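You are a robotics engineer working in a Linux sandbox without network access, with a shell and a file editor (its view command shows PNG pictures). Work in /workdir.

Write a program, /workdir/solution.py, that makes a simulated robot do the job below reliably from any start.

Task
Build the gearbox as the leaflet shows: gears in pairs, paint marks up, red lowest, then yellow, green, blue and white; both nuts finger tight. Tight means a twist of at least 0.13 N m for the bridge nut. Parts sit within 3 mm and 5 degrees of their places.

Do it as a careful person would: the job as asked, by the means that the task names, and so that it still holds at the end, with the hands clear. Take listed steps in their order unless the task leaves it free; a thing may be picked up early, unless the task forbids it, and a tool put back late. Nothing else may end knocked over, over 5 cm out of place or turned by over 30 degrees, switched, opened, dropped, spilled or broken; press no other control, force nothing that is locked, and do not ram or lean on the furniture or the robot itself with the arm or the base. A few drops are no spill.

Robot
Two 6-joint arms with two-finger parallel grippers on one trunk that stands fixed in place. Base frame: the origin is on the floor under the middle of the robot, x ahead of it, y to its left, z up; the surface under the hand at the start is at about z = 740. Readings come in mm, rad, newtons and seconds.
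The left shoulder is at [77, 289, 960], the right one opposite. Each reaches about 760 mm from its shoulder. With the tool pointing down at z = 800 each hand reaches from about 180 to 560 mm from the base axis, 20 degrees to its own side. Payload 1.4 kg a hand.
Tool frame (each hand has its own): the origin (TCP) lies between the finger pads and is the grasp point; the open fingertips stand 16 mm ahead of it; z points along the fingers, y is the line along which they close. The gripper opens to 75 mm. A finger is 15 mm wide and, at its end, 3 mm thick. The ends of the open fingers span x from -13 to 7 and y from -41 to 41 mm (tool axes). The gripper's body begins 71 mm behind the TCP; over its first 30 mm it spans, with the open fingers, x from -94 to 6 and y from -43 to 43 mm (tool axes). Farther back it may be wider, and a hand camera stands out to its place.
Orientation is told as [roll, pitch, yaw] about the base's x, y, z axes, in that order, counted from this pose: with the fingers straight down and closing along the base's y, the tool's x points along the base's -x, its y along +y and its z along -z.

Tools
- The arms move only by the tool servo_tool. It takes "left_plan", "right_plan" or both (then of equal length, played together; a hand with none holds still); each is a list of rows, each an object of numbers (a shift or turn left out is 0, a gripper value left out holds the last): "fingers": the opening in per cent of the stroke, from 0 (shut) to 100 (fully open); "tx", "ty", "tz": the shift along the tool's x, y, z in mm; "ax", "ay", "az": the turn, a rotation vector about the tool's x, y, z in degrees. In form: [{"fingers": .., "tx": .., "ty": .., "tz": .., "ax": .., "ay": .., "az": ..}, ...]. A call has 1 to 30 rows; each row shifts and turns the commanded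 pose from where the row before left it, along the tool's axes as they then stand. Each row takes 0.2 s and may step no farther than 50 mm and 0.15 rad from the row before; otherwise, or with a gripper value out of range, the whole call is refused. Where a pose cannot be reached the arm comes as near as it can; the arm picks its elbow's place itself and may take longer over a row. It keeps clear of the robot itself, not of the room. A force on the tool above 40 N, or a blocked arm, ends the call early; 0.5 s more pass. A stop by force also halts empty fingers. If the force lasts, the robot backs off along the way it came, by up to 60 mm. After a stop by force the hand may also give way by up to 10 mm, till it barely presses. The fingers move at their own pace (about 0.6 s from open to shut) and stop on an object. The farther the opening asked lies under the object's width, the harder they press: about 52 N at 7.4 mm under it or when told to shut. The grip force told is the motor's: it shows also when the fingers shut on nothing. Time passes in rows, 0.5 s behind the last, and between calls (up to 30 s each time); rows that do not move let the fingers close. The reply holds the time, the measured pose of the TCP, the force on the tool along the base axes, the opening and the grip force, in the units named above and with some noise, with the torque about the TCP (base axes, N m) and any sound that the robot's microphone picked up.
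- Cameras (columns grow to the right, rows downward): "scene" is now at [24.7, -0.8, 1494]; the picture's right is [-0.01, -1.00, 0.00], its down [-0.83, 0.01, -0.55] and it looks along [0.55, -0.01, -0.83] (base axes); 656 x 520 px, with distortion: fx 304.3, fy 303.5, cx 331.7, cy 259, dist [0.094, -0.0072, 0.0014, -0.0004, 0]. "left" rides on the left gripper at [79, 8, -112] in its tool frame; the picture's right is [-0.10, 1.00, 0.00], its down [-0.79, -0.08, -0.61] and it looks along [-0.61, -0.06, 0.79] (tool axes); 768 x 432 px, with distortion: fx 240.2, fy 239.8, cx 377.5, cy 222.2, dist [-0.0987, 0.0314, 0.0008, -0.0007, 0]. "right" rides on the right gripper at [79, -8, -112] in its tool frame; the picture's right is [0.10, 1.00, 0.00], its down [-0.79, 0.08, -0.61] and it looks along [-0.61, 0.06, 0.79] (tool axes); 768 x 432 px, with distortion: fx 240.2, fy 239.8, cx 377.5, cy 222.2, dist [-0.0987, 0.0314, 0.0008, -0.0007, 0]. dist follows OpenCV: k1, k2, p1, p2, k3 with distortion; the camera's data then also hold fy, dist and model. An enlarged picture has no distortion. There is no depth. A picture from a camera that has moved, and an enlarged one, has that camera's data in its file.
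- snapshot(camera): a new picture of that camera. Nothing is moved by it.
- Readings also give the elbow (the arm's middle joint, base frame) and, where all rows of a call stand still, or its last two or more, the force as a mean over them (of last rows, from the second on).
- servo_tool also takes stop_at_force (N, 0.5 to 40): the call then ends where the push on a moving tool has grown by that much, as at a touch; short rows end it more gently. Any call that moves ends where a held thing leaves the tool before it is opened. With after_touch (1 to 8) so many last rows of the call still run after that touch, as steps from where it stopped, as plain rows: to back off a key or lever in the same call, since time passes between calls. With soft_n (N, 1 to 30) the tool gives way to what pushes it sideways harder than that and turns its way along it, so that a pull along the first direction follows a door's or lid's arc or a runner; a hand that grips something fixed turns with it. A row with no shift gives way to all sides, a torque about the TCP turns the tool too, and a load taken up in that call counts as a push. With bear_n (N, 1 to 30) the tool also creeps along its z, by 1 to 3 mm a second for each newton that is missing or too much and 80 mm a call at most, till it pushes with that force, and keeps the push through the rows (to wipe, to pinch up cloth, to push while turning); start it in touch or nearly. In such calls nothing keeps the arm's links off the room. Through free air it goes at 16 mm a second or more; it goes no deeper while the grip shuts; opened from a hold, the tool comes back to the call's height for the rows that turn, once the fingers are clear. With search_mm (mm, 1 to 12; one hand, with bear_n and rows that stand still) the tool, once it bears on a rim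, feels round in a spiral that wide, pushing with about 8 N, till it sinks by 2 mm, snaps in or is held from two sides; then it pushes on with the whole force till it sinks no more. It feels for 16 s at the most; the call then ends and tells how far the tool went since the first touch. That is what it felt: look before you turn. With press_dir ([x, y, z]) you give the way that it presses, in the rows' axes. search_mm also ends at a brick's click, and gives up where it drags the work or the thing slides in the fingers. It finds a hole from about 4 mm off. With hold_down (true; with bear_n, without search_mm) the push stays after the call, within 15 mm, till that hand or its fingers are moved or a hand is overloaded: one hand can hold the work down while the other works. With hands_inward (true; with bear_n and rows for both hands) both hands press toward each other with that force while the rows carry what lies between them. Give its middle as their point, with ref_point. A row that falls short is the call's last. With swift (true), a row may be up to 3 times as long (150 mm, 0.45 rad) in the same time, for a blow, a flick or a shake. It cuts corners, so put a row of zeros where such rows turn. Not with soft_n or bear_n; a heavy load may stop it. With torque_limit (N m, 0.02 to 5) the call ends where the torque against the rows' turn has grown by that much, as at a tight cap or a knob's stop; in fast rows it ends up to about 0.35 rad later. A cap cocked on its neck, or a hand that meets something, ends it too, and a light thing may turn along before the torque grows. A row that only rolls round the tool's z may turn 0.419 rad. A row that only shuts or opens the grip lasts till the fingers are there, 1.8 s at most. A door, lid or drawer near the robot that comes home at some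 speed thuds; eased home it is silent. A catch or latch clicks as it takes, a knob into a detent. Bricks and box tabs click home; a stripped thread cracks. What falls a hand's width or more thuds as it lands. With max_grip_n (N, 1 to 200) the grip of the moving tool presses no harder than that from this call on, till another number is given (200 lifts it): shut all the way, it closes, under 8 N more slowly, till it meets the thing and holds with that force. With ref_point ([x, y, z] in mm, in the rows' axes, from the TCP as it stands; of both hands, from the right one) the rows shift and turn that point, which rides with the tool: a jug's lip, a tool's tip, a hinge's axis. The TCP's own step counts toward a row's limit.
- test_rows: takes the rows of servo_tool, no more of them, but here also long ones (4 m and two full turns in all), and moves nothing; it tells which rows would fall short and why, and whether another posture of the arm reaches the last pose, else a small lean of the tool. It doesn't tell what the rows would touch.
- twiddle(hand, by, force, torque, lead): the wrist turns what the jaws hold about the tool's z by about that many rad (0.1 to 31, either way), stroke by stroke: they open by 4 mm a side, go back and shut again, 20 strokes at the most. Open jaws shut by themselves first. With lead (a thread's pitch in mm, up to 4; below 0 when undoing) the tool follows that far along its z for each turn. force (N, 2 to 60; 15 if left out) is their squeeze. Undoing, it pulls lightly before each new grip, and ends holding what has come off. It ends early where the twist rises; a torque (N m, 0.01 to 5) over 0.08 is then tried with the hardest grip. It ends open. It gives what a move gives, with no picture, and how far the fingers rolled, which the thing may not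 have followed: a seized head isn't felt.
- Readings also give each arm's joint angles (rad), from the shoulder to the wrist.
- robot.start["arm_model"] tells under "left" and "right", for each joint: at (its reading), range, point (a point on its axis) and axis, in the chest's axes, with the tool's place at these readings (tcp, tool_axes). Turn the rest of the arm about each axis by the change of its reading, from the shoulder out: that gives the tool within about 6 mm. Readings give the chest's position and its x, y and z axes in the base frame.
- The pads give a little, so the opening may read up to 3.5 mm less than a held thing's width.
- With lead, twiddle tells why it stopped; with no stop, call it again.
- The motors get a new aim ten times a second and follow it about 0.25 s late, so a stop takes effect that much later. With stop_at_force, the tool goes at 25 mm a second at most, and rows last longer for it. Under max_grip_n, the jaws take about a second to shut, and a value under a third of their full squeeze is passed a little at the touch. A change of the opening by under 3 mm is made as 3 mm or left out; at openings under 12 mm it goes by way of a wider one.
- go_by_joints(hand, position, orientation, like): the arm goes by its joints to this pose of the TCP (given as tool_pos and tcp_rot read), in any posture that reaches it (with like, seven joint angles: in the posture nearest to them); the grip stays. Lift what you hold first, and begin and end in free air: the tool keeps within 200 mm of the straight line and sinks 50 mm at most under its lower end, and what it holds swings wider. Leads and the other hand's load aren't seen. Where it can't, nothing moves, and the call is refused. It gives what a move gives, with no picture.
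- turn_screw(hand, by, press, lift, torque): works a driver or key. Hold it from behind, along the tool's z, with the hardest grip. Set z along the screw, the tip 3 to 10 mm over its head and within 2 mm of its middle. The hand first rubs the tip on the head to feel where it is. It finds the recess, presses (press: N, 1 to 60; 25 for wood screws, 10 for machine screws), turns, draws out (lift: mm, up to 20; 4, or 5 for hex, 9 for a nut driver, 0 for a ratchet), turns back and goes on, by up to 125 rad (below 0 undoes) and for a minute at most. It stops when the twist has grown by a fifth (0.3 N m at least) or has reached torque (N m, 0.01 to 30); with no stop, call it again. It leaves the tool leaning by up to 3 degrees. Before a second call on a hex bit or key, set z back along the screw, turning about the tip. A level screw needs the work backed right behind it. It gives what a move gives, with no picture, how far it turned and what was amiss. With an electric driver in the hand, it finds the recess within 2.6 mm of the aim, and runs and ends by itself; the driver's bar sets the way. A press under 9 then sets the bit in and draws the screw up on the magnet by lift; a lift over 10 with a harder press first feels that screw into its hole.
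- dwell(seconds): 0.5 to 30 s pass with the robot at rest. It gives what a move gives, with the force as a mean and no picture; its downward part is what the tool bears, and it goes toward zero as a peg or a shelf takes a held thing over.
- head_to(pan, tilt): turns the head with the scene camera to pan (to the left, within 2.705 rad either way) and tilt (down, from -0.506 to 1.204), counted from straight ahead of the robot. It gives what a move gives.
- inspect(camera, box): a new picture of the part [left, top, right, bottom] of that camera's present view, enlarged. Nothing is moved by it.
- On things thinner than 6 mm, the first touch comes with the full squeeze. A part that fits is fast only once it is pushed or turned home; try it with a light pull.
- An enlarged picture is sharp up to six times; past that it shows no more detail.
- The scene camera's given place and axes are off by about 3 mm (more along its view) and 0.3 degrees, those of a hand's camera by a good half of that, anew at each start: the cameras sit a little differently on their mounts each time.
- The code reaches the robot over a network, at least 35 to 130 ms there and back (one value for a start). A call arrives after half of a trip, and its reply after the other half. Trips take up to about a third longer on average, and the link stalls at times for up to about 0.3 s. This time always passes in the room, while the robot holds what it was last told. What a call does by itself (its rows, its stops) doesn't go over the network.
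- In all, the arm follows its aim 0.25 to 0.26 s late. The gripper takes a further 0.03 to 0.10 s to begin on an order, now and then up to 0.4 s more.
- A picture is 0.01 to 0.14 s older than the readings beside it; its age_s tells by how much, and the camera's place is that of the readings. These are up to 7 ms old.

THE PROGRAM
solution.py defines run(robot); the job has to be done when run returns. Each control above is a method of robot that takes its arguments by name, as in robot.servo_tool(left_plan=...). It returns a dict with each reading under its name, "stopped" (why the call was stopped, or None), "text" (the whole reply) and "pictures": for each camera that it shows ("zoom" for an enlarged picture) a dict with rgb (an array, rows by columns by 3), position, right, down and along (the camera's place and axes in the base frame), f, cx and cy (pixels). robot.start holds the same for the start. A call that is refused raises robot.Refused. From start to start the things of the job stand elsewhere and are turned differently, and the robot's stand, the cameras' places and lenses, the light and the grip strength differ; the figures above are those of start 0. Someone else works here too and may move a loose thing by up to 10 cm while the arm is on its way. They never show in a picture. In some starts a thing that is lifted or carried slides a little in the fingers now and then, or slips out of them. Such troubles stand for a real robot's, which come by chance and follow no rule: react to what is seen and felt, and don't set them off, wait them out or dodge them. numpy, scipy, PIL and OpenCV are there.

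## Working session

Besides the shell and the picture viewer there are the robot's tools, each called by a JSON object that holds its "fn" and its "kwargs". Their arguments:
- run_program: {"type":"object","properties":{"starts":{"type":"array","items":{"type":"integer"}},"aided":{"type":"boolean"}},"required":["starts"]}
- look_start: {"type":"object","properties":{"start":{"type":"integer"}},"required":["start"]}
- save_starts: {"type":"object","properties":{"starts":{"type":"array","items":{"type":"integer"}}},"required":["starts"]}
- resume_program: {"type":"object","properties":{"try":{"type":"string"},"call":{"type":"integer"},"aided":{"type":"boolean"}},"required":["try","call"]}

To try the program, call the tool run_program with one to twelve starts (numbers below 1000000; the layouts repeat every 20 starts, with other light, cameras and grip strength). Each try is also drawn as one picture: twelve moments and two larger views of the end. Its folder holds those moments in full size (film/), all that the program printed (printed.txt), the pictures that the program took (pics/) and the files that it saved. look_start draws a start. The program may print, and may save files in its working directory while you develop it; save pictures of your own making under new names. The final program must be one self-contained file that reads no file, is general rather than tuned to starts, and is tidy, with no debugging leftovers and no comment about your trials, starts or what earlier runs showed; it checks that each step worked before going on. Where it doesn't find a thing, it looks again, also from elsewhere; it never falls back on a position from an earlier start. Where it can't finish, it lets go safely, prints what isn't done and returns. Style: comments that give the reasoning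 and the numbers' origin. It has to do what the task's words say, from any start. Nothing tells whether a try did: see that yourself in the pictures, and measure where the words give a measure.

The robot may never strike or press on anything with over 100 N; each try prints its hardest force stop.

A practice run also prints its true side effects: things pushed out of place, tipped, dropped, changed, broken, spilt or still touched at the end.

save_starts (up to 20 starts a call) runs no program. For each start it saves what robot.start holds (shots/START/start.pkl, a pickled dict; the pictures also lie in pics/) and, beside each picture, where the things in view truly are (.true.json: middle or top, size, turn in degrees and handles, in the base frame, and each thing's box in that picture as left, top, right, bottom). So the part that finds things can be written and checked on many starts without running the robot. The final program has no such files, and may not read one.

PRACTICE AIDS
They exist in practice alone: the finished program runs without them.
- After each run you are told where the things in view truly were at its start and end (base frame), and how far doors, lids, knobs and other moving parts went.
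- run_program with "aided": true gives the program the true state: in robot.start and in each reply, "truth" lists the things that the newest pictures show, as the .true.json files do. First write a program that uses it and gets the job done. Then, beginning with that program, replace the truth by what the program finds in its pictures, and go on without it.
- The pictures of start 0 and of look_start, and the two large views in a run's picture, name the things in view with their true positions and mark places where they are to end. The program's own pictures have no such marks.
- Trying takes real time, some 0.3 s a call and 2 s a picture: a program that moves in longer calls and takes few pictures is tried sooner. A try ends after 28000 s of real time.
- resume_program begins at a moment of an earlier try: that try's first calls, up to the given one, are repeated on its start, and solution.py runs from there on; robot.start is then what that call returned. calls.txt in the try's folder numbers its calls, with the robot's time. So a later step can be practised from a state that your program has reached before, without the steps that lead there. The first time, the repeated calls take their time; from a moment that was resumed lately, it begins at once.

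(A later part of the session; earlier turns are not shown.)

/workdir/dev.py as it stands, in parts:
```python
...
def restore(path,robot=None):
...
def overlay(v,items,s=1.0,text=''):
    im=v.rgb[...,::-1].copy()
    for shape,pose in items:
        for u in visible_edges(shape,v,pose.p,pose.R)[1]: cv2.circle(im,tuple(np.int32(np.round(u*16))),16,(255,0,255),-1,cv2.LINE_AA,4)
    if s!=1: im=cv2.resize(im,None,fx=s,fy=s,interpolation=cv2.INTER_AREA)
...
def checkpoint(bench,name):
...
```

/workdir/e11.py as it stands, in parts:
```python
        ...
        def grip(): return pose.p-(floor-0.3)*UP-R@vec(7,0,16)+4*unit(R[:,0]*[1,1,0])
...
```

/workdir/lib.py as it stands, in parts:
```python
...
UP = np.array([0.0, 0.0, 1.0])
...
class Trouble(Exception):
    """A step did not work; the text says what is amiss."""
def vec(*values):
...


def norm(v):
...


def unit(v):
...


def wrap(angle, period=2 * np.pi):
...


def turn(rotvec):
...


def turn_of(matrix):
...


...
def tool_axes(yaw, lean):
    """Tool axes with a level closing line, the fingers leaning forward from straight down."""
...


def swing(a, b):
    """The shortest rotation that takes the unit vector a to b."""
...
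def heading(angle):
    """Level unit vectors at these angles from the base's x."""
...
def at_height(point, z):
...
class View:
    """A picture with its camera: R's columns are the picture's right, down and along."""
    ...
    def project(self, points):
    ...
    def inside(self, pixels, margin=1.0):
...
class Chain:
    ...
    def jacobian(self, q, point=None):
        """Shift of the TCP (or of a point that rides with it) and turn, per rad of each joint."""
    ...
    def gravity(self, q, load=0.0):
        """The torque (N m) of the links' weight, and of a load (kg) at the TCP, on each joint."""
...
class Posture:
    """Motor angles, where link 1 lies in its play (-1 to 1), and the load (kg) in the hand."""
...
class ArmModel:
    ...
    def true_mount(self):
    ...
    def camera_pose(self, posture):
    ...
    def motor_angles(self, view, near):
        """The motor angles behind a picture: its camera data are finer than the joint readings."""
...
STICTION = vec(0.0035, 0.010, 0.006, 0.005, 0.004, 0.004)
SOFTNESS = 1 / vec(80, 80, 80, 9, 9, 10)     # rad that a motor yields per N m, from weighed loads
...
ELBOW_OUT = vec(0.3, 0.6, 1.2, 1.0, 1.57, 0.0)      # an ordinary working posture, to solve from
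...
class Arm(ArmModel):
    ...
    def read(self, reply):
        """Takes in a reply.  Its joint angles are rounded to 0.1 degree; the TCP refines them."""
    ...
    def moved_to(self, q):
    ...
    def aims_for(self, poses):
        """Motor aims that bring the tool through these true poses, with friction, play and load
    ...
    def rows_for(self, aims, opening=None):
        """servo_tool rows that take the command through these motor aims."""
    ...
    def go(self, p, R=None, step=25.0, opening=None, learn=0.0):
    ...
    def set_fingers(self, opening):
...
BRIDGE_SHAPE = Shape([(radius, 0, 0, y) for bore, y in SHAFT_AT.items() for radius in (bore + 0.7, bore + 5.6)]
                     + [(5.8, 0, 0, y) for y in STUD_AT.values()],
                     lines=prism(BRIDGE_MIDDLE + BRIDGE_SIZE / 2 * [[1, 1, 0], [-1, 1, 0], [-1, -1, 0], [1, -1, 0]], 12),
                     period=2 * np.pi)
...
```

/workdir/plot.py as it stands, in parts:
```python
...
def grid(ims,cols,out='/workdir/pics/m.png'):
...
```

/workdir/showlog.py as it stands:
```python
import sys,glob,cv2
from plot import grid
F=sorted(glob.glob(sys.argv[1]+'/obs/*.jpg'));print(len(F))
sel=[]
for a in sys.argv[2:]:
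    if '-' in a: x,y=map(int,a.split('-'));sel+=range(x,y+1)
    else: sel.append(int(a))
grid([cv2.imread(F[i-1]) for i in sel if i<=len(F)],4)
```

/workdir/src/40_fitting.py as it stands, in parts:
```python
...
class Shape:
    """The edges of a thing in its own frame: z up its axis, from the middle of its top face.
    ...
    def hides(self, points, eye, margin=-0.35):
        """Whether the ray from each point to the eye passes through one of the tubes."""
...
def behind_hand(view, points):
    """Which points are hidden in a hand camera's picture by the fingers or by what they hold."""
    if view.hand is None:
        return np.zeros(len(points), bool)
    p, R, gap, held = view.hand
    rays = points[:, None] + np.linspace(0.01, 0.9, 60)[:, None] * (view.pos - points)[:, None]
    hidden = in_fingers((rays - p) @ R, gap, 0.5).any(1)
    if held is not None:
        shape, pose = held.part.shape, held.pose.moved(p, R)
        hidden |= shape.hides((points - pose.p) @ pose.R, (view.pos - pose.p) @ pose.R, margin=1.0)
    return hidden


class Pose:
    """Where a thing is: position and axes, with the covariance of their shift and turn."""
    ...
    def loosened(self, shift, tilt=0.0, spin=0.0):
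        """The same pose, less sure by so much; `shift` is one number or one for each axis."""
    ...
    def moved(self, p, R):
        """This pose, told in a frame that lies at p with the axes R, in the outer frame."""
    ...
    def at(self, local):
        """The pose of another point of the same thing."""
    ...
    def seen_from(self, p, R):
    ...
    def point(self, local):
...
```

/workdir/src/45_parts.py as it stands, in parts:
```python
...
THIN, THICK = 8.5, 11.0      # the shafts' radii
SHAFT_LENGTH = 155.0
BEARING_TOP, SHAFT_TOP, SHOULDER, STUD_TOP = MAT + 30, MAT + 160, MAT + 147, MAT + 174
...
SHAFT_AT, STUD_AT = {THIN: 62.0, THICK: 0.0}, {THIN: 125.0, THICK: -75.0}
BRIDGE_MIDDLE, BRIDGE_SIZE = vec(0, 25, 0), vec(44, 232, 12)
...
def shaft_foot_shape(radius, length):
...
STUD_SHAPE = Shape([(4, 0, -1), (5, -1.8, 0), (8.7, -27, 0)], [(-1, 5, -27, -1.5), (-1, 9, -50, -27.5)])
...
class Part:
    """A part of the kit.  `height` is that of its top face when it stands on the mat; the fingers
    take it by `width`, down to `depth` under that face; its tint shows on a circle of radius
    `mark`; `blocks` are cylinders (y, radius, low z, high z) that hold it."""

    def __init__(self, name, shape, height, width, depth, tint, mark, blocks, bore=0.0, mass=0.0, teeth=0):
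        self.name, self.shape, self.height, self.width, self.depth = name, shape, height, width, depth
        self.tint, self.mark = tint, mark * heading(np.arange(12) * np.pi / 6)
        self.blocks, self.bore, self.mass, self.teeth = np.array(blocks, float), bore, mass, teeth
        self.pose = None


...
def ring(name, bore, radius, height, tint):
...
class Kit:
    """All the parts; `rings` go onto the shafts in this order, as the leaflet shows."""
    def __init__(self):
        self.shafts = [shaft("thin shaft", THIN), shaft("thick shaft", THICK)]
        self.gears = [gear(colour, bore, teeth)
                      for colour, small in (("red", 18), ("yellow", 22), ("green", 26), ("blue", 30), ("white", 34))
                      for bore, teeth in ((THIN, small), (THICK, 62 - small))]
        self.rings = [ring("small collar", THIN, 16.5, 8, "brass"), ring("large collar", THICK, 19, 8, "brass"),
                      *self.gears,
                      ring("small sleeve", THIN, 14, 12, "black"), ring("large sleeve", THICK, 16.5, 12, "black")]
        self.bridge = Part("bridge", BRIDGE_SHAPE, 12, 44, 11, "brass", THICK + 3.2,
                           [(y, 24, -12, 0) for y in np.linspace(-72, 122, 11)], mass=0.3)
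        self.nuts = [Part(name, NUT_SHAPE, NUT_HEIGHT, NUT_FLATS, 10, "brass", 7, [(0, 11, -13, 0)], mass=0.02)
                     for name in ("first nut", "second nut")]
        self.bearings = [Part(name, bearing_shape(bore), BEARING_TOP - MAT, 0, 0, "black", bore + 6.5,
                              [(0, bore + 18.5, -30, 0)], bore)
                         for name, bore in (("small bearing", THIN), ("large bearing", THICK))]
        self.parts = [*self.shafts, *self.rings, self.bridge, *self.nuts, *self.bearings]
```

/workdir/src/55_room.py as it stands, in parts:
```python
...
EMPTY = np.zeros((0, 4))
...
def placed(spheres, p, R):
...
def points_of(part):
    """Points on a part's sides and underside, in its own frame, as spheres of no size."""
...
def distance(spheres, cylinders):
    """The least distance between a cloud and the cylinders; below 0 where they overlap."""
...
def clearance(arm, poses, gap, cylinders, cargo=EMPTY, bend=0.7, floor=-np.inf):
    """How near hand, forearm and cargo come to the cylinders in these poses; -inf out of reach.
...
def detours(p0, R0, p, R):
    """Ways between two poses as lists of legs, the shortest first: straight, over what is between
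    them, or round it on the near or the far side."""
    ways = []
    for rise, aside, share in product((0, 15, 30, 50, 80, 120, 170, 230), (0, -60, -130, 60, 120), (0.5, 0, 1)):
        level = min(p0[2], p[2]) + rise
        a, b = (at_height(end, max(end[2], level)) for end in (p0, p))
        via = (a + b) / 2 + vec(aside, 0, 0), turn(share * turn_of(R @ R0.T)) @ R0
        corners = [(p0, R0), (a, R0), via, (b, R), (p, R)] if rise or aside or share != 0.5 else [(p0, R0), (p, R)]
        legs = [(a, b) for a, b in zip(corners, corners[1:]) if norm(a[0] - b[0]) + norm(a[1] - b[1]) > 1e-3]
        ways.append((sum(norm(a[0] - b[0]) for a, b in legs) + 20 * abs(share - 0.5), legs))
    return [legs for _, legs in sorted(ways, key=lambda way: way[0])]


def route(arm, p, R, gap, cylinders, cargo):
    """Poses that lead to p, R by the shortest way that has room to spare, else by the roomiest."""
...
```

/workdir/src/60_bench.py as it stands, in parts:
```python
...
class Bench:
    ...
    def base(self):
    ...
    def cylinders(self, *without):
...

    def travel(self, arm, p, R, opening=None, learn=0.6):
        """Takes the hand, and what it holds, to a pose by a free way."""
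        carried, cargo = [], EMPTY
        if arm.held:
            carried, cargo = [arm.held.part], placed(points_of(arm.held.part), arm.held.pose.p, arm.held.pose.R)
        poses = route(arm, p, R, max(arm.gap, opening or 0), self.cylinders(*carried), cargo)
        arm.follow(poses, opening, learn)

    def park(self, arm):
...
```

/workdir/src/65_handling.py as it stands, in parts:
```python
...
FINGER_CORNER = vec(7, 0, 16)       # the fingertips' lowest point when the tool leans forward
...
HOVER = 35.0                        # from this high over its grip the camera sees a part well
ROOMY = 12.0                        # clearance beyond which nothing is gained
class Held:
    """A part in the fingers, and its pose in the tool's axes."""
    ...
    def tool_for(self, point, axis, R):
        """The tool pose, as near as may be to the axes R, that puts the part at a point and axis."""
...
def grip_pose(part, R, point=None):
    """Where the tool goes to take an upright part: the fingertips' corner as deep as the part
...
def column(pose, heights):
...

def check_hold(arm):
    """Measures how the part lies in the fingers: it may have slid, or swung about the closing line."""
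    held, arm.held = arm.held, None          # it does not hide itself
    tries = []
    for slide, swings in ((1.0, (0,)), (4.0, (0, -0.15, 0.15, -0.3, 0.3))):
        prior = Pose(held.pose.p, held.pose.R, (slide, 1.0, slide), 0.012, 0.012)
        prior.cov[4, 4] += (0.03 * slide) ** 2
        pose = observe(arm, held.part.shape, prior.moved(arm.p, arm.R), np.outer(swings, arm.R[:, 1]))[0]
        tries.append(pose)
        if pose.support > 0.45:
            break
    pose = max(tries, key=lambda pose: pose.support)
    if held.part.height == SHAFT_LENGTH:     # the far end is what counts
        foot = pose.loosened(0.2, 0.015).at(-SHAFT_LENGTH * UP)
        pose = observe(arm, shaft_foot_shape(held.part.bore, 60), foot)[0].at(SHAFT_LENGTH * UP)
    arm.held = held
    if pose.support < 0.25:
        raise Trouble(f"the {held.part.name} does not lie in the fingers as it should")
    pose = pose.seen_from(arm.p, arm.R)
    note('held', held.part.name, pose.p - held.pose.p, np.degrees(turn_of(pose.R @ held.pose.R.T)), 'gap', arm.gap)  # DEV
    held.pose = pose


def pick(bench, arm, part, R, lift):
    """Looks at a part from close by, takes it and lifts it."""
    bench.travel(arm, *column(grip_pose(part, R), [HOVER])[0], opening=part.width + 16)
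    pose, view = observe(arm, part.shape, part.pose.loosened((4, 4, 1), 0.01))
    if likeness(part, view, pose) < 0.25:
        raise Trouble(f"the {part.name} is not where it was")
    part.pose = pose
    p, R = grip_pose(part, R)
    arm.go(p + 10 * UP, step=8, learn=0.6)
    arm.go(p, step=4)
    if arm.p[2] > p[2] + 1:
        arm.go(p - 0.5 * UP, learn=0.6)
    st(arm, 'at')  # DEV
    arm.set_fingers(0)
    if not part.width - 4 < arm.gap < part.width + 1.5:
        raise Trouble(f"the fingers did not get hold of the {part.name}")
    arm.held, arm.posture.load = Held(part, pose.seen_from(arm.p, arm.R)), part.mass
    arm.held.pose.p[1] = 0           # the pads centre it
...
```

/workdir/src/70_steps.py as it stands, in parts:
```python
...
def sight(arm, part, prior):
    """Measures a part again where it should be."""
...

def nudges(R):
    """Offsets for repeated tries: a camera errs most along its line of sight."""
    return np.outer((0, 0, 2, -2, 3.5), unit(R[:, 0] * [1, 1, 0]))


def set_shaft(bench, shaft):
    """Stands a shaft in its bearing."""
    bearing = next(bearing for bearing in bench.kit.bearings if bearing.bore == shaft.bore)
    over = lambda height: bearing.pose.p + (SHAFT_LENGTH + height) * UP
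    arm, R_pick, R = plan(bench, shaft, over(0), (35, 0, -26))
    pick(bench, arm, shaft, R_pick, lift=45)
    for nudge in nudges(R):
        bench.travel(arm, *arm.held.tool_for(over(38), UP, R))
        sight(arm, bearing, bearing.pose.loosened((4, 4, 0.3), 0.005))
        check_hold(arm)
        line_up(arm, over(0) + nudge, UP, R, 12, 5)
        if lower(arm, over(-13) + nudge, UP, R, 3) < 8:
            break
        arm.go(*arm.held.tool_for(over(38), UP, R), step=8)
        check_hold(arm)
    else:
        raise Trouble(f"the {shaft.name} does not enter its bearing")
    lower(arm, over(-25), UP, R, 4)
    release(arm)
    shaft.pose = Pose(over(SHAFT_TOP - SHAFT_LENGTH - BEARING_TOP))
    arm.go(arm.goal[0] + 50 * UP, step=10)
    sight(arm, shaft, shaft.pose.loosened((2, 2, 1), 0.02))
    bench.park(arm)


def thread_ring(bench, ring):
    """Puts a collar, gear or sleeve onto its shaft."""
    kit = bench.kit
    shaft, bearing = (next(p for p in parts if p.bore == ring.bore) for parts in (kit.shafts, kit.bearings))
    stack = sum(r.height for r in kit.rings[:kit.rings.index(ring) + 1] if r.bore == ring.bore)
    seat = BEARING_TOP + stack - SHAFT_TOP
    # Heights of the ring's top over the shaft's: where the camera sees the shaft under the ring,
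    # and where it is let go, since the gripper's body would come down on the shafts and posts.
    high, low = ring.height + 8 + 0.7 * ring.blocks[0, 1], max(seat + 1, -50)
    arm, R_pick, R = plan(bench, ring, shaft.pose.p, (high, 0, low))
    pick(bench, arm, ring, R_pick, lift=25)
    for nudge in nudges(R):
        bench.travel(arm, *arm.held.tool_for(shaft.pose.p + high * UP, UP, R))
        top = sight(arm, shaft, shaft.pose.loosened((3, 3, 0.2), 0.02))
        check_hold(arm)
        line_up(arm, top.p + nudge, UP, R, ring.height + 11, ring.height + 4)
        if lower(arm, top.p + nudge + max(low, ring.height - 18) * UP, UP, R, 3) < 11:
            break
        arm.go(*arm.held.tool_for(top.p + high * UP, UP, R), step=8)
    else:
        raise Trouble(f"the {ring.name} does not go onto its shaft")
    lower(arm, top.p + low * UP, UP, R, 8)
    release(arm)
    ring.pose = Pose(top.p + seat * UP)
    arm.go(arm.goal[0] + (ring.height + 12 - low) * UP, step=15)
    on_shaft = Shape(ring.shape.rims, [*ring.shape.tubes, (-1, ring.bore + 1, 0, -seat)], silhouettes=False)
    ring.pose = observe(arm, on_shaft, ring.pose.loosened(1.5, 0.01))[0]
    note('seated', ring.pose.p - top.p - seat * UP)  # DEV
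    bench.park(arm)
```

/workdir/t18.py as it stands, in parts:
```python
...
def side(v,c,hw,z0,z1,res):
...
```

View /workdir/pics/m.png

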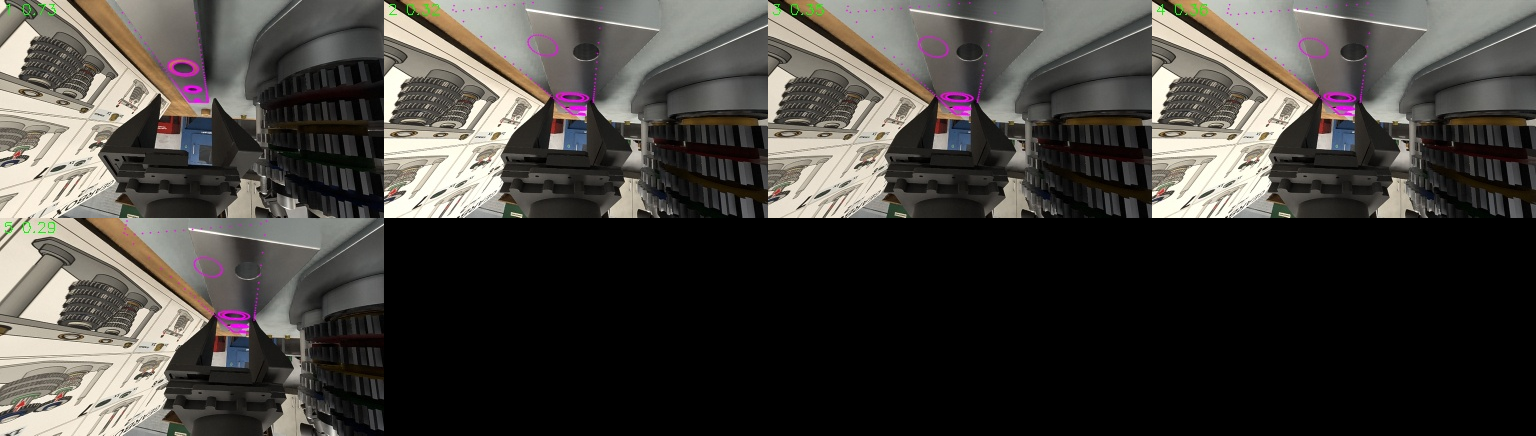

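```bash
cd /workdir && cat > t33.py <<'E'
exec(open('off.py').read())
b=restore('runs/022_start6/lifted.pkl');a=b.arms[1]
q=a.posture.q
d=(a.chain.gravity(q,1)-a.chain.gravity(q))*SOFTNESS
print('per kg',a.chain.jacobian(q)@d*[1,1,1,57,57,57], d)
print('short',a.posture.q-a.expected,(a.posture.q-a.expected)/(d+1e-9), STICTION)
E
python t33.py; ls runs/022_start6/pics; python - <<'E'
import cv2,glob
F=sorted(glob.glob('/workdir/runs/022_start6/pics/*.png'))
cv2.imwrite('/workdir/pics/m.png',cv2.hconcat([cv2.imread(F[0]),cv2.imread(F[-1])]))
E
```

```text
per kg [-32.46 -22.72 -64.63  -7.07   9.31  -1.88] [ 0.    0.07  0.04  0.08  0.07 -0.  ]
short [-0.    0.02 -0.   -0.   -0.01 -0.  ] [-3399099.03        0.28       -0.07       -0.03       -0.14        0.59] [0.   0.01 0.01 0.01 0.   0.  ]
489_zoom.json
489_zoom.png
493_zoom.json
493_zoom.png
496_zoom.json
496_zoom.png
499_zoom.json
499_zoom.png
501_zoom.json
501_zoom.png
```

View /workdir/pics/m.png

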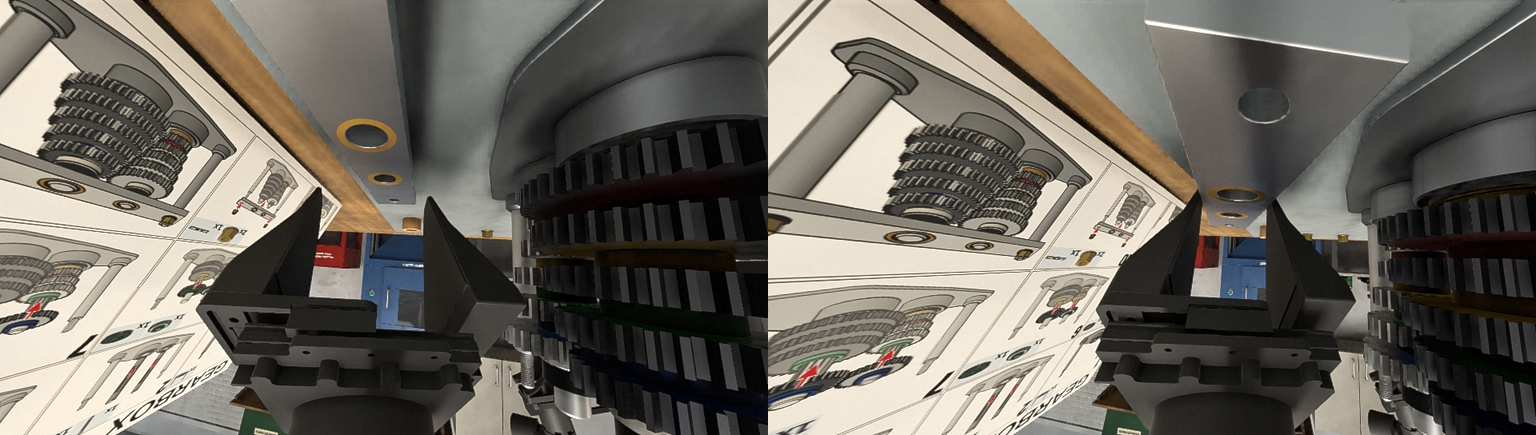

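```bash
cd /workdir && python - <<'E'
def sub(f,a,b,n=1):
    s=open(f).read();assert s.count(a)>=1,(f,a);open(f,'w').write(s.replace(a,b) if n==0 else s.replace(a,b,n))
sub('src/55_room.py','''    for rise, aside, share in product((0, 15, 30, 50, 80, 120, 170, 230), (0, -60, -130, 60, 120), (0.5, 0, 1)):
        level = min(p0[2], p[2]) + rise
        a, b = (at_height(end, max(end[2], level)) for end in (p0, p))
        via = (a + b) / 2 + vec(aside, 0, 0), turn(share * turn_of(R @ R0.T)) @ R0
        corners = [(p0, R0), (a, R0), via, (b, R), (p, R)] if rise or aside or share != 0.5 else [(p0, R0), (p, R)]
''','''    for option in product((0, 15, 30, 50, 80, 120, 170, 230), (0, -60, -130, 60, 120), (0, 0.5), (0, -0.5, 0.5)):
        rise, aside, arch, early = option
        a, b = (at_height(end, max(end[2], min(p0[2], p[2]) + rise)) for end in (p0, p))
        via = (a + b) / 2 + vec(aside, 0, arch * abs(a[2] - b[2])), turn((0.5 + early) * turn_of(R @ R0.T)) @ R0
        corners = [(p0, R0), (a, R0), via, (b, R), (p, R)] if any(option) else [(p0, R0), (p, R)]
''')
sub('src/55_room.py','20 * abs(share - 0.5)','20 * abs(early)')
sub('src/40_fitting.py','''        shape, pose = held.part.shape, held.pose.moved(p, R)
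        hidden |= shape.hides((points - pose.p) @ pose.R, (view.pos - pose.p) @ pose.R, margin=1.0)
''','''        pose = held.pose.moved(p, R)
        for y, radius, low, high in held.part.blocks:
            block, middle = Shape(tubes=[(-1, radius, low, high)]), pose.point((0, y, 0))
            hidden |= block.hides((points - middle) @ pose.R, (view.pos - middle) @ pose.R, margin=1.0)
''')
sub('src/45_parts.py','''    `mark`; `blocks` are cylinders (y, radius, low z, high z) that hold it."""''','''    `mark`; `blocks` are cylinders (y, radius, low z, high z) that hold it; `leads` are the points
    of its underside that have to find their way when it is put in place."""''')
sub('src/45_parts.py','''        self.pose = None
''','''        self.leads, self.pose = -height * UP[None], None
''')
sub('src/45_parts.py','''[(y, 24, -12, 0) for y in np.linspace(-72, 122, 11)], mass=0.3)
''','''[(y, 24, -12, 0) for y in np.linspace(-72, 122, 11)], mass=0.27)
        self.bridge.leads = np.array([(0, y, -12) for y in STUD_AT.values()])
''')
s=open('src/65_handling.py').read()
i=s.index('def check_hold(')
s=s[:i]+'''def check_hold(arm):
    """Measures how the part lies in the fingers: it may have slid, or swung about the closing line."""
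    held, arm.held = arm.held, None          # it does not hide itself
    tries = []
    for slide, swings in ((1.0, (0,)), (4.0, (0, -0.15, 0.15, -0.3, 0.3))):
        prior = Pose(held.pose.p, held.pose.R, (slide, 1.0, slide), 0.012, 0.012)
        prior.cov[4, 4] += (0.03 * slide) ** 2
        pose = observe(arm, held.part.shape, prior.moved(arm.p, arm.R), np.outer(swings, arm.R[:, 1]))[0]
        tries.append(pose)
        if pose.support > 0.45:
            break
    pose = max(tries, key=lambda pose: pose.support)
    if held.part.height == SHAFT_LENGTH:     # the far end is what counts
        foot = pose.loosened(0.2, 0.015).at(-SHAFT_LENGTH * UP)
        pose = observe(arm, shaft_foot_shape(held.part.bore, 60), foot)[0].at(SHAFT_LENGTH * UP)
    arm.held = held
    if pose.support < 0.25:
        raise Trouble(f"the {held.part.name} does not lie in the fingers as it should")
    pose = pose.seen_from(arm.p, arm.R)
    note('held', held.part.name, pose.p - held.pose.p, np.degrees(turn_of(pose.R @ held.pose.R.T)), 'gap', arm.gap)  # DEV
    held.pose = pose


def as_gripped(part, pose):
    """The pose (tool axes) that the pads bring a part into: its flanks flat on them, and midway."""
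    period = np.pi if part.shape.period > np.pi else part.shape.period
    closing = pose.R[1]                      # the closing line in the part's axes
    angle = np.arctan2(closing[1], closing[0])
    if period:                               # a bar's flanks face its x, a nut's corners do
        angle -= wrap(angle - (period < np.pi) * period / 2, period)
    pose = pose.at(part.middle).moved(np.zeros(3), np.eye(3))
    pose.R = swing(pose.R @ heading(angle), vec(0, 1, 0)) @ pose.R
    pose.p[1] = 0
    return pose.at(-part.middle)


def pick(bench, arm, part, grip, lift, opening=None):
    """Looks at a part from close by, takes it and lifts it; `grip` gives the tool's pose for it."""
    bench.travel(arm, *column(grip(part.pose), [HOVER])[0], opening=opening or part.width + 16)
    pose, view = observe(arm, part.shape, part.pose.loosened((4, 4, 1), 0.01, 0.03))
    if likeness(part, view, pose) < 0.25:
        raise Trouble(f"the {part.name} is not where it was")
    part.pose = pose
    p, R = grip(pose)
    arm.go(p + 10 * UP, R, step=8, learn=0.6)
    arm.go(p, step=4)
    if arm.p[2] > p[2] + 1:
        arm.go(p - 0.5 * UP, learn=0.6)
    st(arm, 'at')  # DEV
    arm.set_fingers(0)
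    if not part.width - 4 < arm.gap < part.width + 1.5:
        raise Trouble(f"the fingers did not get hold of the {part.name}")
    arm.held, arm.posture.load = Held(part, as_gripped(part, pose.seen_from(arm.p, arm.R))), part.mass
    arm.go(p + lift * UP, step=8, learn=0.3)
    check_hold(arm)


def vantage(bench, arm, point, R, sights):
    """The tool pose, as near as may be to that which holds the part at this point, from which the
    camera sees all of the points in `sights` past the part."""
    lens, (shift, axes) = copy(arm.lens), arm.true_mount()
    ahead, aside = unit(-R[:, 0] * [1, 1, 0]), R[:, 1]
    steps = np.array(list(product(range(-60, 61, 10), range(-70, 71, 10), range(0, 51, 10))), float)
    for step in steps[np.argsort(np.linalg.norm(steps, axis=1), kind="stable")]:
        p, R = arm.held.tool_for(point + step @ [ahead, aside, UP], UP, R)
        lens.pos, lens.R, lens.hand = p + R @ shift, R @ axes, (p, R, arm.gap, arm.held)
        if (lens.inside(lens.project(sights), 15).all() and not behind_hand(lens, sights).any()
                and clearance(arm, [(p, R)], arm.gap, *bench.around(arm)) > 8):
            note('vantage', step)  # DEV
            return p, R
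    raise Trouble(f"the camera cannot see past the {arm.held.part.name}")


def misses(arm):
    """How far the held part's leads are from where the last move was to bring them."""
    leads = arm.held.pose.point(arm.held.part.leads)
    return arm.p + leads @ arm.R.T - arm.goal[0] - leads @ arm.goal[1].T


def line_up(arm, point, R, high, low):
    """Brings the held part upright over a point.  Each move lands about half a millimetre off at
    random, so it tries till one lands well, a little lower each time, which keeps the joints'
    friction as it will be on the way down."""
    for height in np.linspace(high, low, 7):
        arm.go(*arm.held.tool_for(point + height * UP, UP, R), step=8, learn=0.6)
        off = np.linalg.norm(misses(arm)[:, :2], axis=1).max()
        if off < 0.7:
            break
    note('line_up %.1f at %.0f' % (off, height))  # DEV


def lower(arm, point, R, step):
    """Takes the held part down to a point; returns by how much it stayed above it."""
    arm.go(*arm.held.tool_for(point, UP, R), step=step)
    st(arm, 'lower')  # DEV
    return misses(arm)[:, 2].max()


def release(arm):
    part, arm.held, arm.posture.load = arm.held.part, None, 0.0
    arm.set_fingers(part.width + 10)
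    arm.go(*arm.goal)
'''
open('src/65_handling.py','w').write(s)
sub('src/45_parts.py','self.leads, self.pose = -height * UP[None], None','self.leads, self.middle, self.pose = -height * UP[None], vec(0, self.blocks[:, 0].mean(), 0), None')
sub('src/60_bench.py','''    def travel(self, arm, p, R, opening=None, learn=0.6):
        """Takes the hand, and what it holds, to a pose by a free way."""
        carried, cargo = [], EMPTY
        if arm.held:
            carried, cargo = [arm.held.part], placed(points_of(arm.held.part), arm.held.pose.p, arm.held.pose.R)
        poses = route(arm, p, R, max(arm.gap, opening or 0), self.cylinders(*carried), cargo)
        arm.follow(poses, opening, learn)
''','''    def around(self, arm):
        """What an arm has to keep clear of, and the cargo that it has to keep clear."""
        if not arm.held:
            return self.cylinders(), EMPTY
        return self.cylinders(arm.held.part), placed(points_of(arm.held.part), arm.held.pose.p, arm.held.pose.R)

    def travel(self, arm, p, R, opening=None, learn=0.6):
        """Takes the hand, and what it holds, to a pose by a free way."""
        arm.follow(route(arm, p, R, max(arm.gap, opening or 0), *self.around(arm)), opening, learn)
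''')
s=open('src/70_steps.py').read()
s=s.replace("pick(bench, arm, shaft, R_pick, lift=45)","pick(bench, arm, shaft, lambda pose: grip_pose(shaft, R_pick, pose.p), lift=45)")
s=s.replace("pick(bench, arm, ring, R_pick, lift=25)","pick(bench, arm, ring, lambda pose: grip_pose(ring, R_pick, pose.p), lift=25)")
s=s.replace("nudge, UP, R,","nudge, R,").replace("over(-25), UP, R","over(-25), R").replace("* UP, UP, R, 3)","* UP, R, 3)").replace("low * UP, UP, R, 8","low * UP, R, 8")
s=s.replace('''    # Heights of the ring's top over the shaft's: where the camera sees the shaft under the ring,
    # and where it is let go, since the gripper's body would come down on the shafts and posts.
    high, low = ring.height + 8 + 0.7 * ring.blocks[0, 1], max(seat + 1, -50)''','''    # Heights of the ring's top over the shaft's: where it clears the studs, and where it is let go,
    # since the gripper's body would come down on the shafts and posts.
    high, low = ring.height + 22, max(seat + 1, -50)''')
s=s.replace('''        bench.travel(arm, *arm.held.tool_for(shaft.pose.p + high * UP, UP, R))
        top = sight(arm, shaft, shaft.pose.loosened((3, 3, 0.2), 0.02))
        check_hold(arm)
''','''        bench.travel(arm, *vantage(bench, arm, shaft.pose.p + high * UP, R, halo(shaft.pose.p, shaft.bore + 4)))
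        top = sight(arm, shaft, Pose(at_height(shaft.pose.p, SHAFT_TOP), shaft.pose.R, (3, 3, 1), 0.02))
        check_hold(arm)
        arm.go(*arm.held.tool_for(top.p + (high - 4) * UP, UP, R), step=15, learn=0.6)
''')
s=s.replace('''def nudges(R):''','''def halo(point, radius):
    return point + radius * heading(np.arange(8) * np.pi / 4)


def nudges(R):''')
s+='''

def bar_grip(pose, way, lean, skew=0.0):
    """Where the tool goes to take the bridge across its middle, facing its small bush (way 1) or
    its large one (-1).  The jaws turn it into line with a hand that comes askew."""
    x, y, _ = way * pose.R[:, 1]
    R = tool_axes(np.arctan2(y, x) + skew, lean)
    return pose.point(BRIDGE_MIDDLE - 10.7 * UP) - R @ FINGER_CORNER, R


def skew_opening(skew):
    """The pads touch the bridge over 18 mm; 5 mm are left free on each side."""
    return (BRIDGE_SIZE[0] + 18 * abs(np.sin(skew))) / np.cos(skew) + 10


def plan_bridge(bench, seat):
    """An arm and a grip that reach both the bridge and its seat, with as little skew as will do."""
    bridge, options = bench.kit.bridge, []
    others = bench.cylinders(bridge)
    for arm, lean in product(bench.arms, (0.55, 0.65, 0.75)):
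        # The hand comes from its own side; the wrist cannot turn it round.
        way = 1 if arm.side * seat.R[1, 1] < 0 else -1
        if clearance(arm, column(bar_grip(seat, way, lean), (50, 0)), 54, others) < 0:
            continue
        for skew in np.arange(-0.45, 0.46, 0.075):
            turned = bridge.pose.at(BRIDGE_MIDDLE)
            turned.R = turn(skew * UP) @ turned.R
            room = min(ROOMY, distance(placed(points_of(bridge), turned.point(-BRIDGE_MIDDLE), turned.R), others),
                       clearance(arm, column(bar_grip(bridge.pose, way, lean, skew), (HOVER, 15, 0)),
                                 skew_opening(skew), others))
            options.append((room - 20 * abs(skew) - 3 * lean, room, arm, way, lean, skew))
    if not options or max(option[1] for option in options) < 0:
        raise Trouble("no hand has room and reach for the bridge")
    note('plan', max(options, key=lambda option: option[0]))  # DEV
    return max((option for option in options if option[1] >= 0), key=lambda option: option[0])[2:]


def sight_seat(arm, seat):
    """Measures the bridge's seat by the two studs: its place by the nearer, its line by both."""
    tops = {}
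    for y in STUD_AT.values():
        prior = Pose(at_height(seat.point((0, y, 0)), STUD_TOP), shift=(3, 3, 1), tilt=0.005)
        tops[y] = observe(arm, STUD_SHAPE, prior)[0]
        if tops[y].support < 0.25:
            raise Trouble("a stud is not to be seen where it should be")
    x, y, _ = tops[STUD_AT[THIN]].p - tops[STUD_AT[THICK]].p
    R, near = turn(np.arctan2(-x, y) * UP), min(tops, key=lambda y: np.trace(tops[y].cov[:3, :3]))
    note('studs apart', np.hypot(x, y))  # DEV
    return Pose(tops[near].p + R @ vec(0, -near, SHOULDER + 12 - STUD_TOP), R)


def set_bridge(bench):
    """Lays the bridge over the studs and shafts."""
    bridge, seat = bench.kit.bridge, bench.base()
    seat.p = at_height(seat.p, SHOULDER + 12)
    arm, way, lean, skew = plan_bridge(bench, seat)
    pick(bench, arm, bridge, lambda pose: bar_grip(pose, way, lean, skew), 35, skew_opening(skew))
    axes = lambda: seat.R @ arm.held.pose.R.T
    rise = STUD_TOP - SHOULDER
    for attempt in range(4):
        studs = np.vstack([halo(seat.point((0, y, rise - 12)), 10) for y in STUD_AT.values()])
        bench.travel(arm, *vantage(bench, arm, seat.p + (rise + 18) * UP, axes(), studs))
        seat = sight_seat(arm, seat)
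        for shaft in bench.kit.shafts:  # DEV
            note('lean', (observe(arm, shaft.shape, Pose(at_height(shaft.pose.p, SHAFT_TOP), shaft.pose.R, (3, 3, 1), 0.02))[0].p - seat.point((0, SHAFT_AT[shaft.bore], 0))))  # DEV
        check_hold(arm)
        arm.go(*arm.held.tool_for(seat.p + (rise + 16) * UP, UP, axes()), step=15, learn=0.6)
        line_up(arm, seat.p, axes(), rise + 11, rise + 4)
        for height in (rise - 9, -3):
            lower(arm, seat.p + height * UP, axes(), 3)
            check_hold(arm)
            short = (arm.held.pose.moved(arm.p, arm.R).point(bridge.leads) - seat.point(bridge.leads))[:, 2]
            note('height', short)  # DEV
            if short.max() > max(height, 0) + 5:
                break
        else:
            break
        arm.go(*arm.held.tool_for(seat.p + (rise + 18) * UP, UP, axes()), step=5)
    else:
        raise Trouble("the bridge does not go onto its seat")
    release(arm)
    bridge.pose = seat
    arm.go(arm.goal[0] + 35 * UP, step=10)
    bench.park(arm)
'''
open('src/70_steps.py','w').write(s)
E
cat > e13.py <<'E'
def fresh(b):
    k=Kit()
    for p,o in zip(k.parts,b.kit.parts): p.pose=o.pose
    b.kit=k;return b
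def run(robot):
    b=fresh(restore('/workdir/runs/020_start6/stacked.pkl',robot))
    try: set_bridge(b)
    except Trouble as t: print(t)
    checkpoint(b,'bridged')
E
python build.py e13.py
cat > fake.py <<'E'
# a robot that goes exactly where it is told and sees everything where it is expected: for trying plans offline
def make_fake(b):
    global observe, likeness
    for a in b.arms:
        def follow(poses,opening=None,learn=0,a=a):
            rows=a.rows_for(a.aims_for(poses));a.moved_to(a.expected);a.p,a.R=poses[-1]
            if opening: a.gap=opening
            ROWS.append(len(rows))
        def fingers(o,a=a): a.gap=o if o else WIDTH[0]-1
        a.follow=follow;a.set_fingers=fingers
    def observe(arm,shape,prior,turns=None):
        p=copy(prior);p.support=.7;return p,None
    def likeness(part,view,pose): WIDTH[0]=part.width;return 1
ROWS=[];WIDTH=[0]
def note(*a):
    if a[0].split()[0] in('plan','vantage','TROUBLE'): print('  ',*a)
def st(*a): pass
E
cat > t33.py <<'E'
exec(open('off.py').read());exec(open('fake.py').read());exec(open('e13.py').read())
b=fresh(restore('runs/020_start6/prepared.pkl'));make_fake(b)
for step,parts in ((set_shaft,b.kit.shafts),(thread_ring,b.kit.rings),(lambda b,p:set_bridge(b),[b.kit.bridge])):
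    for p in parts:
        t=time.time();n=sum(ROWS);step(b,p);print(p.name,'%.1f s'%(time.time()-t),sum(ROWS)-n)
E
python t33.py
```

```text
   plan left 7.5 lean 0.45 yaws [-0.15 -0.63]
thin shaft 3.4 s 80
   plan right 7.5 lean 0.45 yaws [0.   0.53]
thick shaft 1.4 s 72
   plan left 8.5 lean 0.35 yaws [-0.69 -1.13]
   vantage [  0. -10.  10.]
small collar 1.9 s 78
   plan right 4.5 lean 0.25 yaws [0.27 0.28]
   vantage [  0. -30.  10.]
large collar 1.8 s 74
   plan left 3.3 lean 0.35 yaws [-0.15 -0.38]
   vantage [ 0. 30. 10.]
red bright gear 2.0 s 80
   plan right 8.0 lean 0.35 yaws [0.22 1.03]
   vantage [20. 40. 30.]
red dark gear 2.1 s 80
   plan left 3.3 lean 0.35 yaws [-0.46 -0.38]
   vantage [ 0. 40.  0.]
yellow bright gear 2.1 s 79
   plan right 8.0 lean 0.35 yaws [-0.13  1.03]
   vantage [20. 40. 20.]
yellow dark gear 2.4 s 84
   plan left 3.3 lean 0.35 yaws [-0.29 -0.38]
   vantage [ 0. 40. 10.]
green bright gear 8.1 s 87
   plan right 8.0 lean 0.35 yaws [0.14 1.03]
   vantage [20. 30. 20.]
green dark gear 5.9 s 85
   plan left 6.4 lean 0.35 yaws [-0.33 -0.88]
   vantage [  0. -50.   0.]
blue bright gear 6.2 s 86
   plan right 8.0 lean 0.35 yaws [-0.14  1.03]
   vantage [10. 20. 30.]
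blue dark gear 1.7 s 78
   plan left 8.0 lean 0.35 yaws [-0.16 -0.63]
   vantage [-10. -60.   0.]
white bright gear 3.8 s 77
   plan right 8.0 lean 0.35 yaws [0.16 1.03]
   vantage [20. 20. 10.]
white dark gear 1.9 s 78
   plan left 1.5 lean 0.35 yaws [-1.32 -0.13]
   vantage [ 0. 10. 10.]
small sleeve 3.4 s 81
   plan right 2.4 lean 0.25 yaws [1.42 0.28]
   vantage [  0. -30.  10.]
large sleeve 3.3 s 80
   plan (np.float64(5.25), 12.0, <__main__.Arm object at 0x7f6896a38cd0>, 1, 0.75, np.float64(-0.22499999999999998))
   vantage [-50.  70.  20.]
bridge 6.1 s 94
```

{"fn": "resume_program", "kwargs": {"try": "020_start6", "call": 442}}

```text
start 6: the program ran to its end; ended at 662 s after 26 calls; force stops 0; side effects: gearbox bridge is still touched; picture: runs/023_start6/film.png
truly, at the start (base frame, mm): thin gear shaft middle [590.0, 225.0, 829.0], turned -90.0 degrees; small thrust collar middle [360.0, 65.0, 756.0], turned -90.0 degrees; red marked bright gear middle [495.0, 240.0, 761.0], turned -90.0 degrees; yellow marked bright gear middle [375.0, 150.0, 761.0], turned -90.0 degrees; green marked bright gear middle [585.0, 150.0, 761.0], turned -90.0 degrees; blue marked bright gear middle [485.0, 160.0, 761.0], turned -90.0 degrees; white marked bright gear middle [390.0, 250.0, 761.0], turned -90.0 degrees; small shaft sleeve middle [355.0, 0.0, 758.0], turned -90.0 degrees; thick gear shaft middle [590.0, -295.0, 829.0], turned -90.0 degrees; large thrust collar middle [360.0, -125.0, 756.0], turned -90.0 degrees; red marked dark gear middle [375.0, -225.0, 761.0], turned -90.0 degrees; yellow marked dark gear middle [510.0, -355.0, 761.0], turned -90.0 degrees; green marked dark gear middle [490.0, -235.0, 761.0], turned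 -90.0 degrees; blue marked dark gear middle [395.0, -345.0, 761.0], turned -90.0 degrees; white marked dark gear middle [587.0, -210.0, 761.0], turned -90.0 degrees; large shaft sleeve middle [355.0, -60.0, 758.0], turned -90.0 degrees
truly, at the end (base frame, mm): thin gear shaft middle [475.0, 8.0, 834.0], turned -117.0 degrees; small thrust collar middle [475.0, 8.0, 786.0], turned -115.0 degrees; red marked bright gear middle [475.0, 8.0, 799.0], turned -133.0 degrees; yellow marked bright gear middle [475.0, 8.0, 818.0], turned -129.0 degrees; green marked bright gear middle [475.0, 8.0, 837.0], turned -139.0 degrees; blue marked bright gear middle [475.0, 8.0, 856.0], turned -79.0 degrees; white marked bright gear middle [475.0, 8.0, 875.0], turned -131.0 degrees; small shaft sleeve middle [475.0, 8.0, 891.0], turned -79.0 degrees; thick gear shaft middle [474.0, -53.0, 835.0], turned -59.0 degrees; red marked dark gear middle [475.0, -54.0, 799.0], turned -44.0 degrees; yellow marked dark gear middle [475.0, -53.0, 818.0], turned -24.0 degrees; green marked dark gear middle [474.0, -53.0, 837.0], turned -40.0 degrees; blue marked dark gear middle [474.0, -53.0, 856.0], turned -23.0 degrees; white marked dark gear middle [474.0, -53.0, 875.0], turned -40.0 degrees; large shaft sleeve middle [473.0, -52.0, 891.0], turned -170.0 degrees; bearing bridge middle [474.0, -24.0, 932.0], turned -90.0 degrees
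the bridge does not lie in the fingers as it should
```

```bash
cd /workdir && cat runs/023_start6/log.txt | cut -c1-200; python showlog.py runs/023_start6 1-16
```

```text
plan (np.float64(5.25), 12.0, <<run_path>.Arm object at 0x7f1d2e842fd0>, 1, 0.75, np.float64(-0.22499999999999998))
  obs 1 0.72 [591.46 -60.25 763.49] d [ 0.5  -2.7  -0.49] [-0.46  0.06 -0.27] t 638
   at err [-2.08 -1.42 -2.42] rot [-0.45  0.74 -0.09] F [-6.6 -1.3  1.5] gap 59.5
  obs 2 0.46 [583.04 -60.74 786.82] d [0.21 0.02 0.04] [ -0.9    0.92 -12.74] t 644
held bridge [-0.62 -0.6  -0.01] [-0.16 -0.03 -0.15] gap 43.8
vantage [-50.  70.  20.]
  obs 3 0.51 [468.29  66.19 925.65] d [ 2.74 -1.01 -0.35] [-0.01  0.02  0.  ] t 650
  obs 4 0.54 [ 467.95 -132.95  925.92] d [ 2.18 -0.15 -0.08] [-0.01  0.   -0.  ] t 650
studs apart 199.1422877646561
  obs 5 0.60 [468.11   4.49 911.54] d [ 0.24 -1.63 -0.46] [-0.19  0.6   0.  ] t 650
lean [-0.08  0.45  0.62]
  obs 6 0.49 [465.68 -55.43 911.82] d [-0.11 -0.46 -0.18] [-1.19 -0.35 -0.  ] t 650
lean [-2.4   2.52  0.9 ]
  obs 7 0.42 [ 395.84 -106.84  977.12] d [-0.19 -0.02  0.02] [-0.13  0.24  0.06] t 650
  obs 8 0.58 [ 396.06 -108.49  974.29] d [ 0.12 -1.64 -2.82] [-17.02   0.29   0.09] t 650
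held bridge [ 3.06 -0.14  0.85] [-0.08 16.99 -0.03] gap 43.8
line_up 2.0 at 31
   lower err [-0.28  0.95  0.73] rot [0.02 0.5  0.2 ] F [ 1.2 -0.8  2.3] gap 43.8
  obs 9 0.06 [468.12 -56.87 929.54] d [ 0.37  0.13 -0.09] [-0.02  0.49  0.33] t 660
  obs 10 0.18 [467.01 -56.78 926.32] d [ 0.01  0.37 -2.94] [-17.31   0.62   0.32] t 660
checkpoint bridged
10
```

View /workdir/pics/m.png

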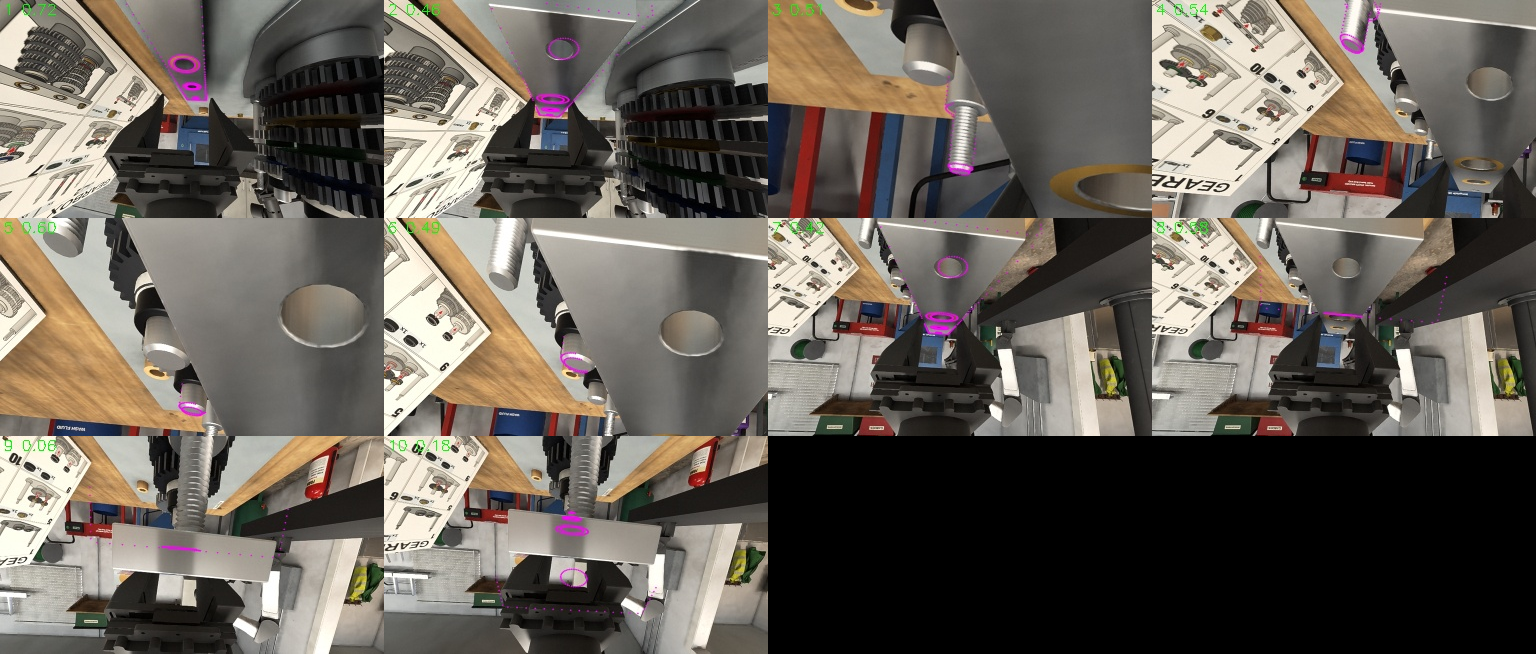

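```bash
cd /workdir && ls runs/023_start6/pics/*.png; cat > t34.py <<'E'
exec(open('off.py').read())
b=restore('runs/020_start6/stacked.pkl');a=b.arms[1]
def load(f,a):
    d=json.load(open(f[:-3]+'json'));d['rgb']=cv2.imread(f)[...,::-1].copy();v=View(d)
    a.posture=Posture(a.motor_angles(v,ELBOW_OUT),0,.27);a.moved_to(a.posture.q);v.pos,v.R=a.camera_pose(a.posture);v.hand=a.p,a.R,43.8,None
    return v
F=sorted(glob.glob('runs/023_start6/pics/*.png'))
if __name__=='__main__':
  ims=[]
  for i,p,r in ((1,[583.04,-60.74,786.82],[-.9,.92,-12.74]),(6,[395.84,-106.84,977.12],[-.13,.24,.06])):
    v=load(F[i],a);im=overlay(v,[(BRIDGE_SHAPE,Pose(p,turn(np.radians(r))))])
    ims.append(cv2.resize(im[:260,200:600],None,fx=2,fy=2,interpolation=cv2.INTER_CUBIC))
  grid(ims,2)
E
python t34.py
```

```text
runs/023_start6/pics/489_zoom.png
runs/023_start6/pics/494_zoom.png
runs/023_start6/pics/496_zoom.png
runs/023_start6/pics/497_zoom.png
runs/023_start6/pics/498_zoom.png
runs/023_start6/pics/499_zoom.png
runs/023_start6/pics/500_zoom.png
runs/023_start6/pics/501_zoom.png
runs/023_start6/pics/511_zoom.png
runs/023_start6/pics/512_zoom.png
```

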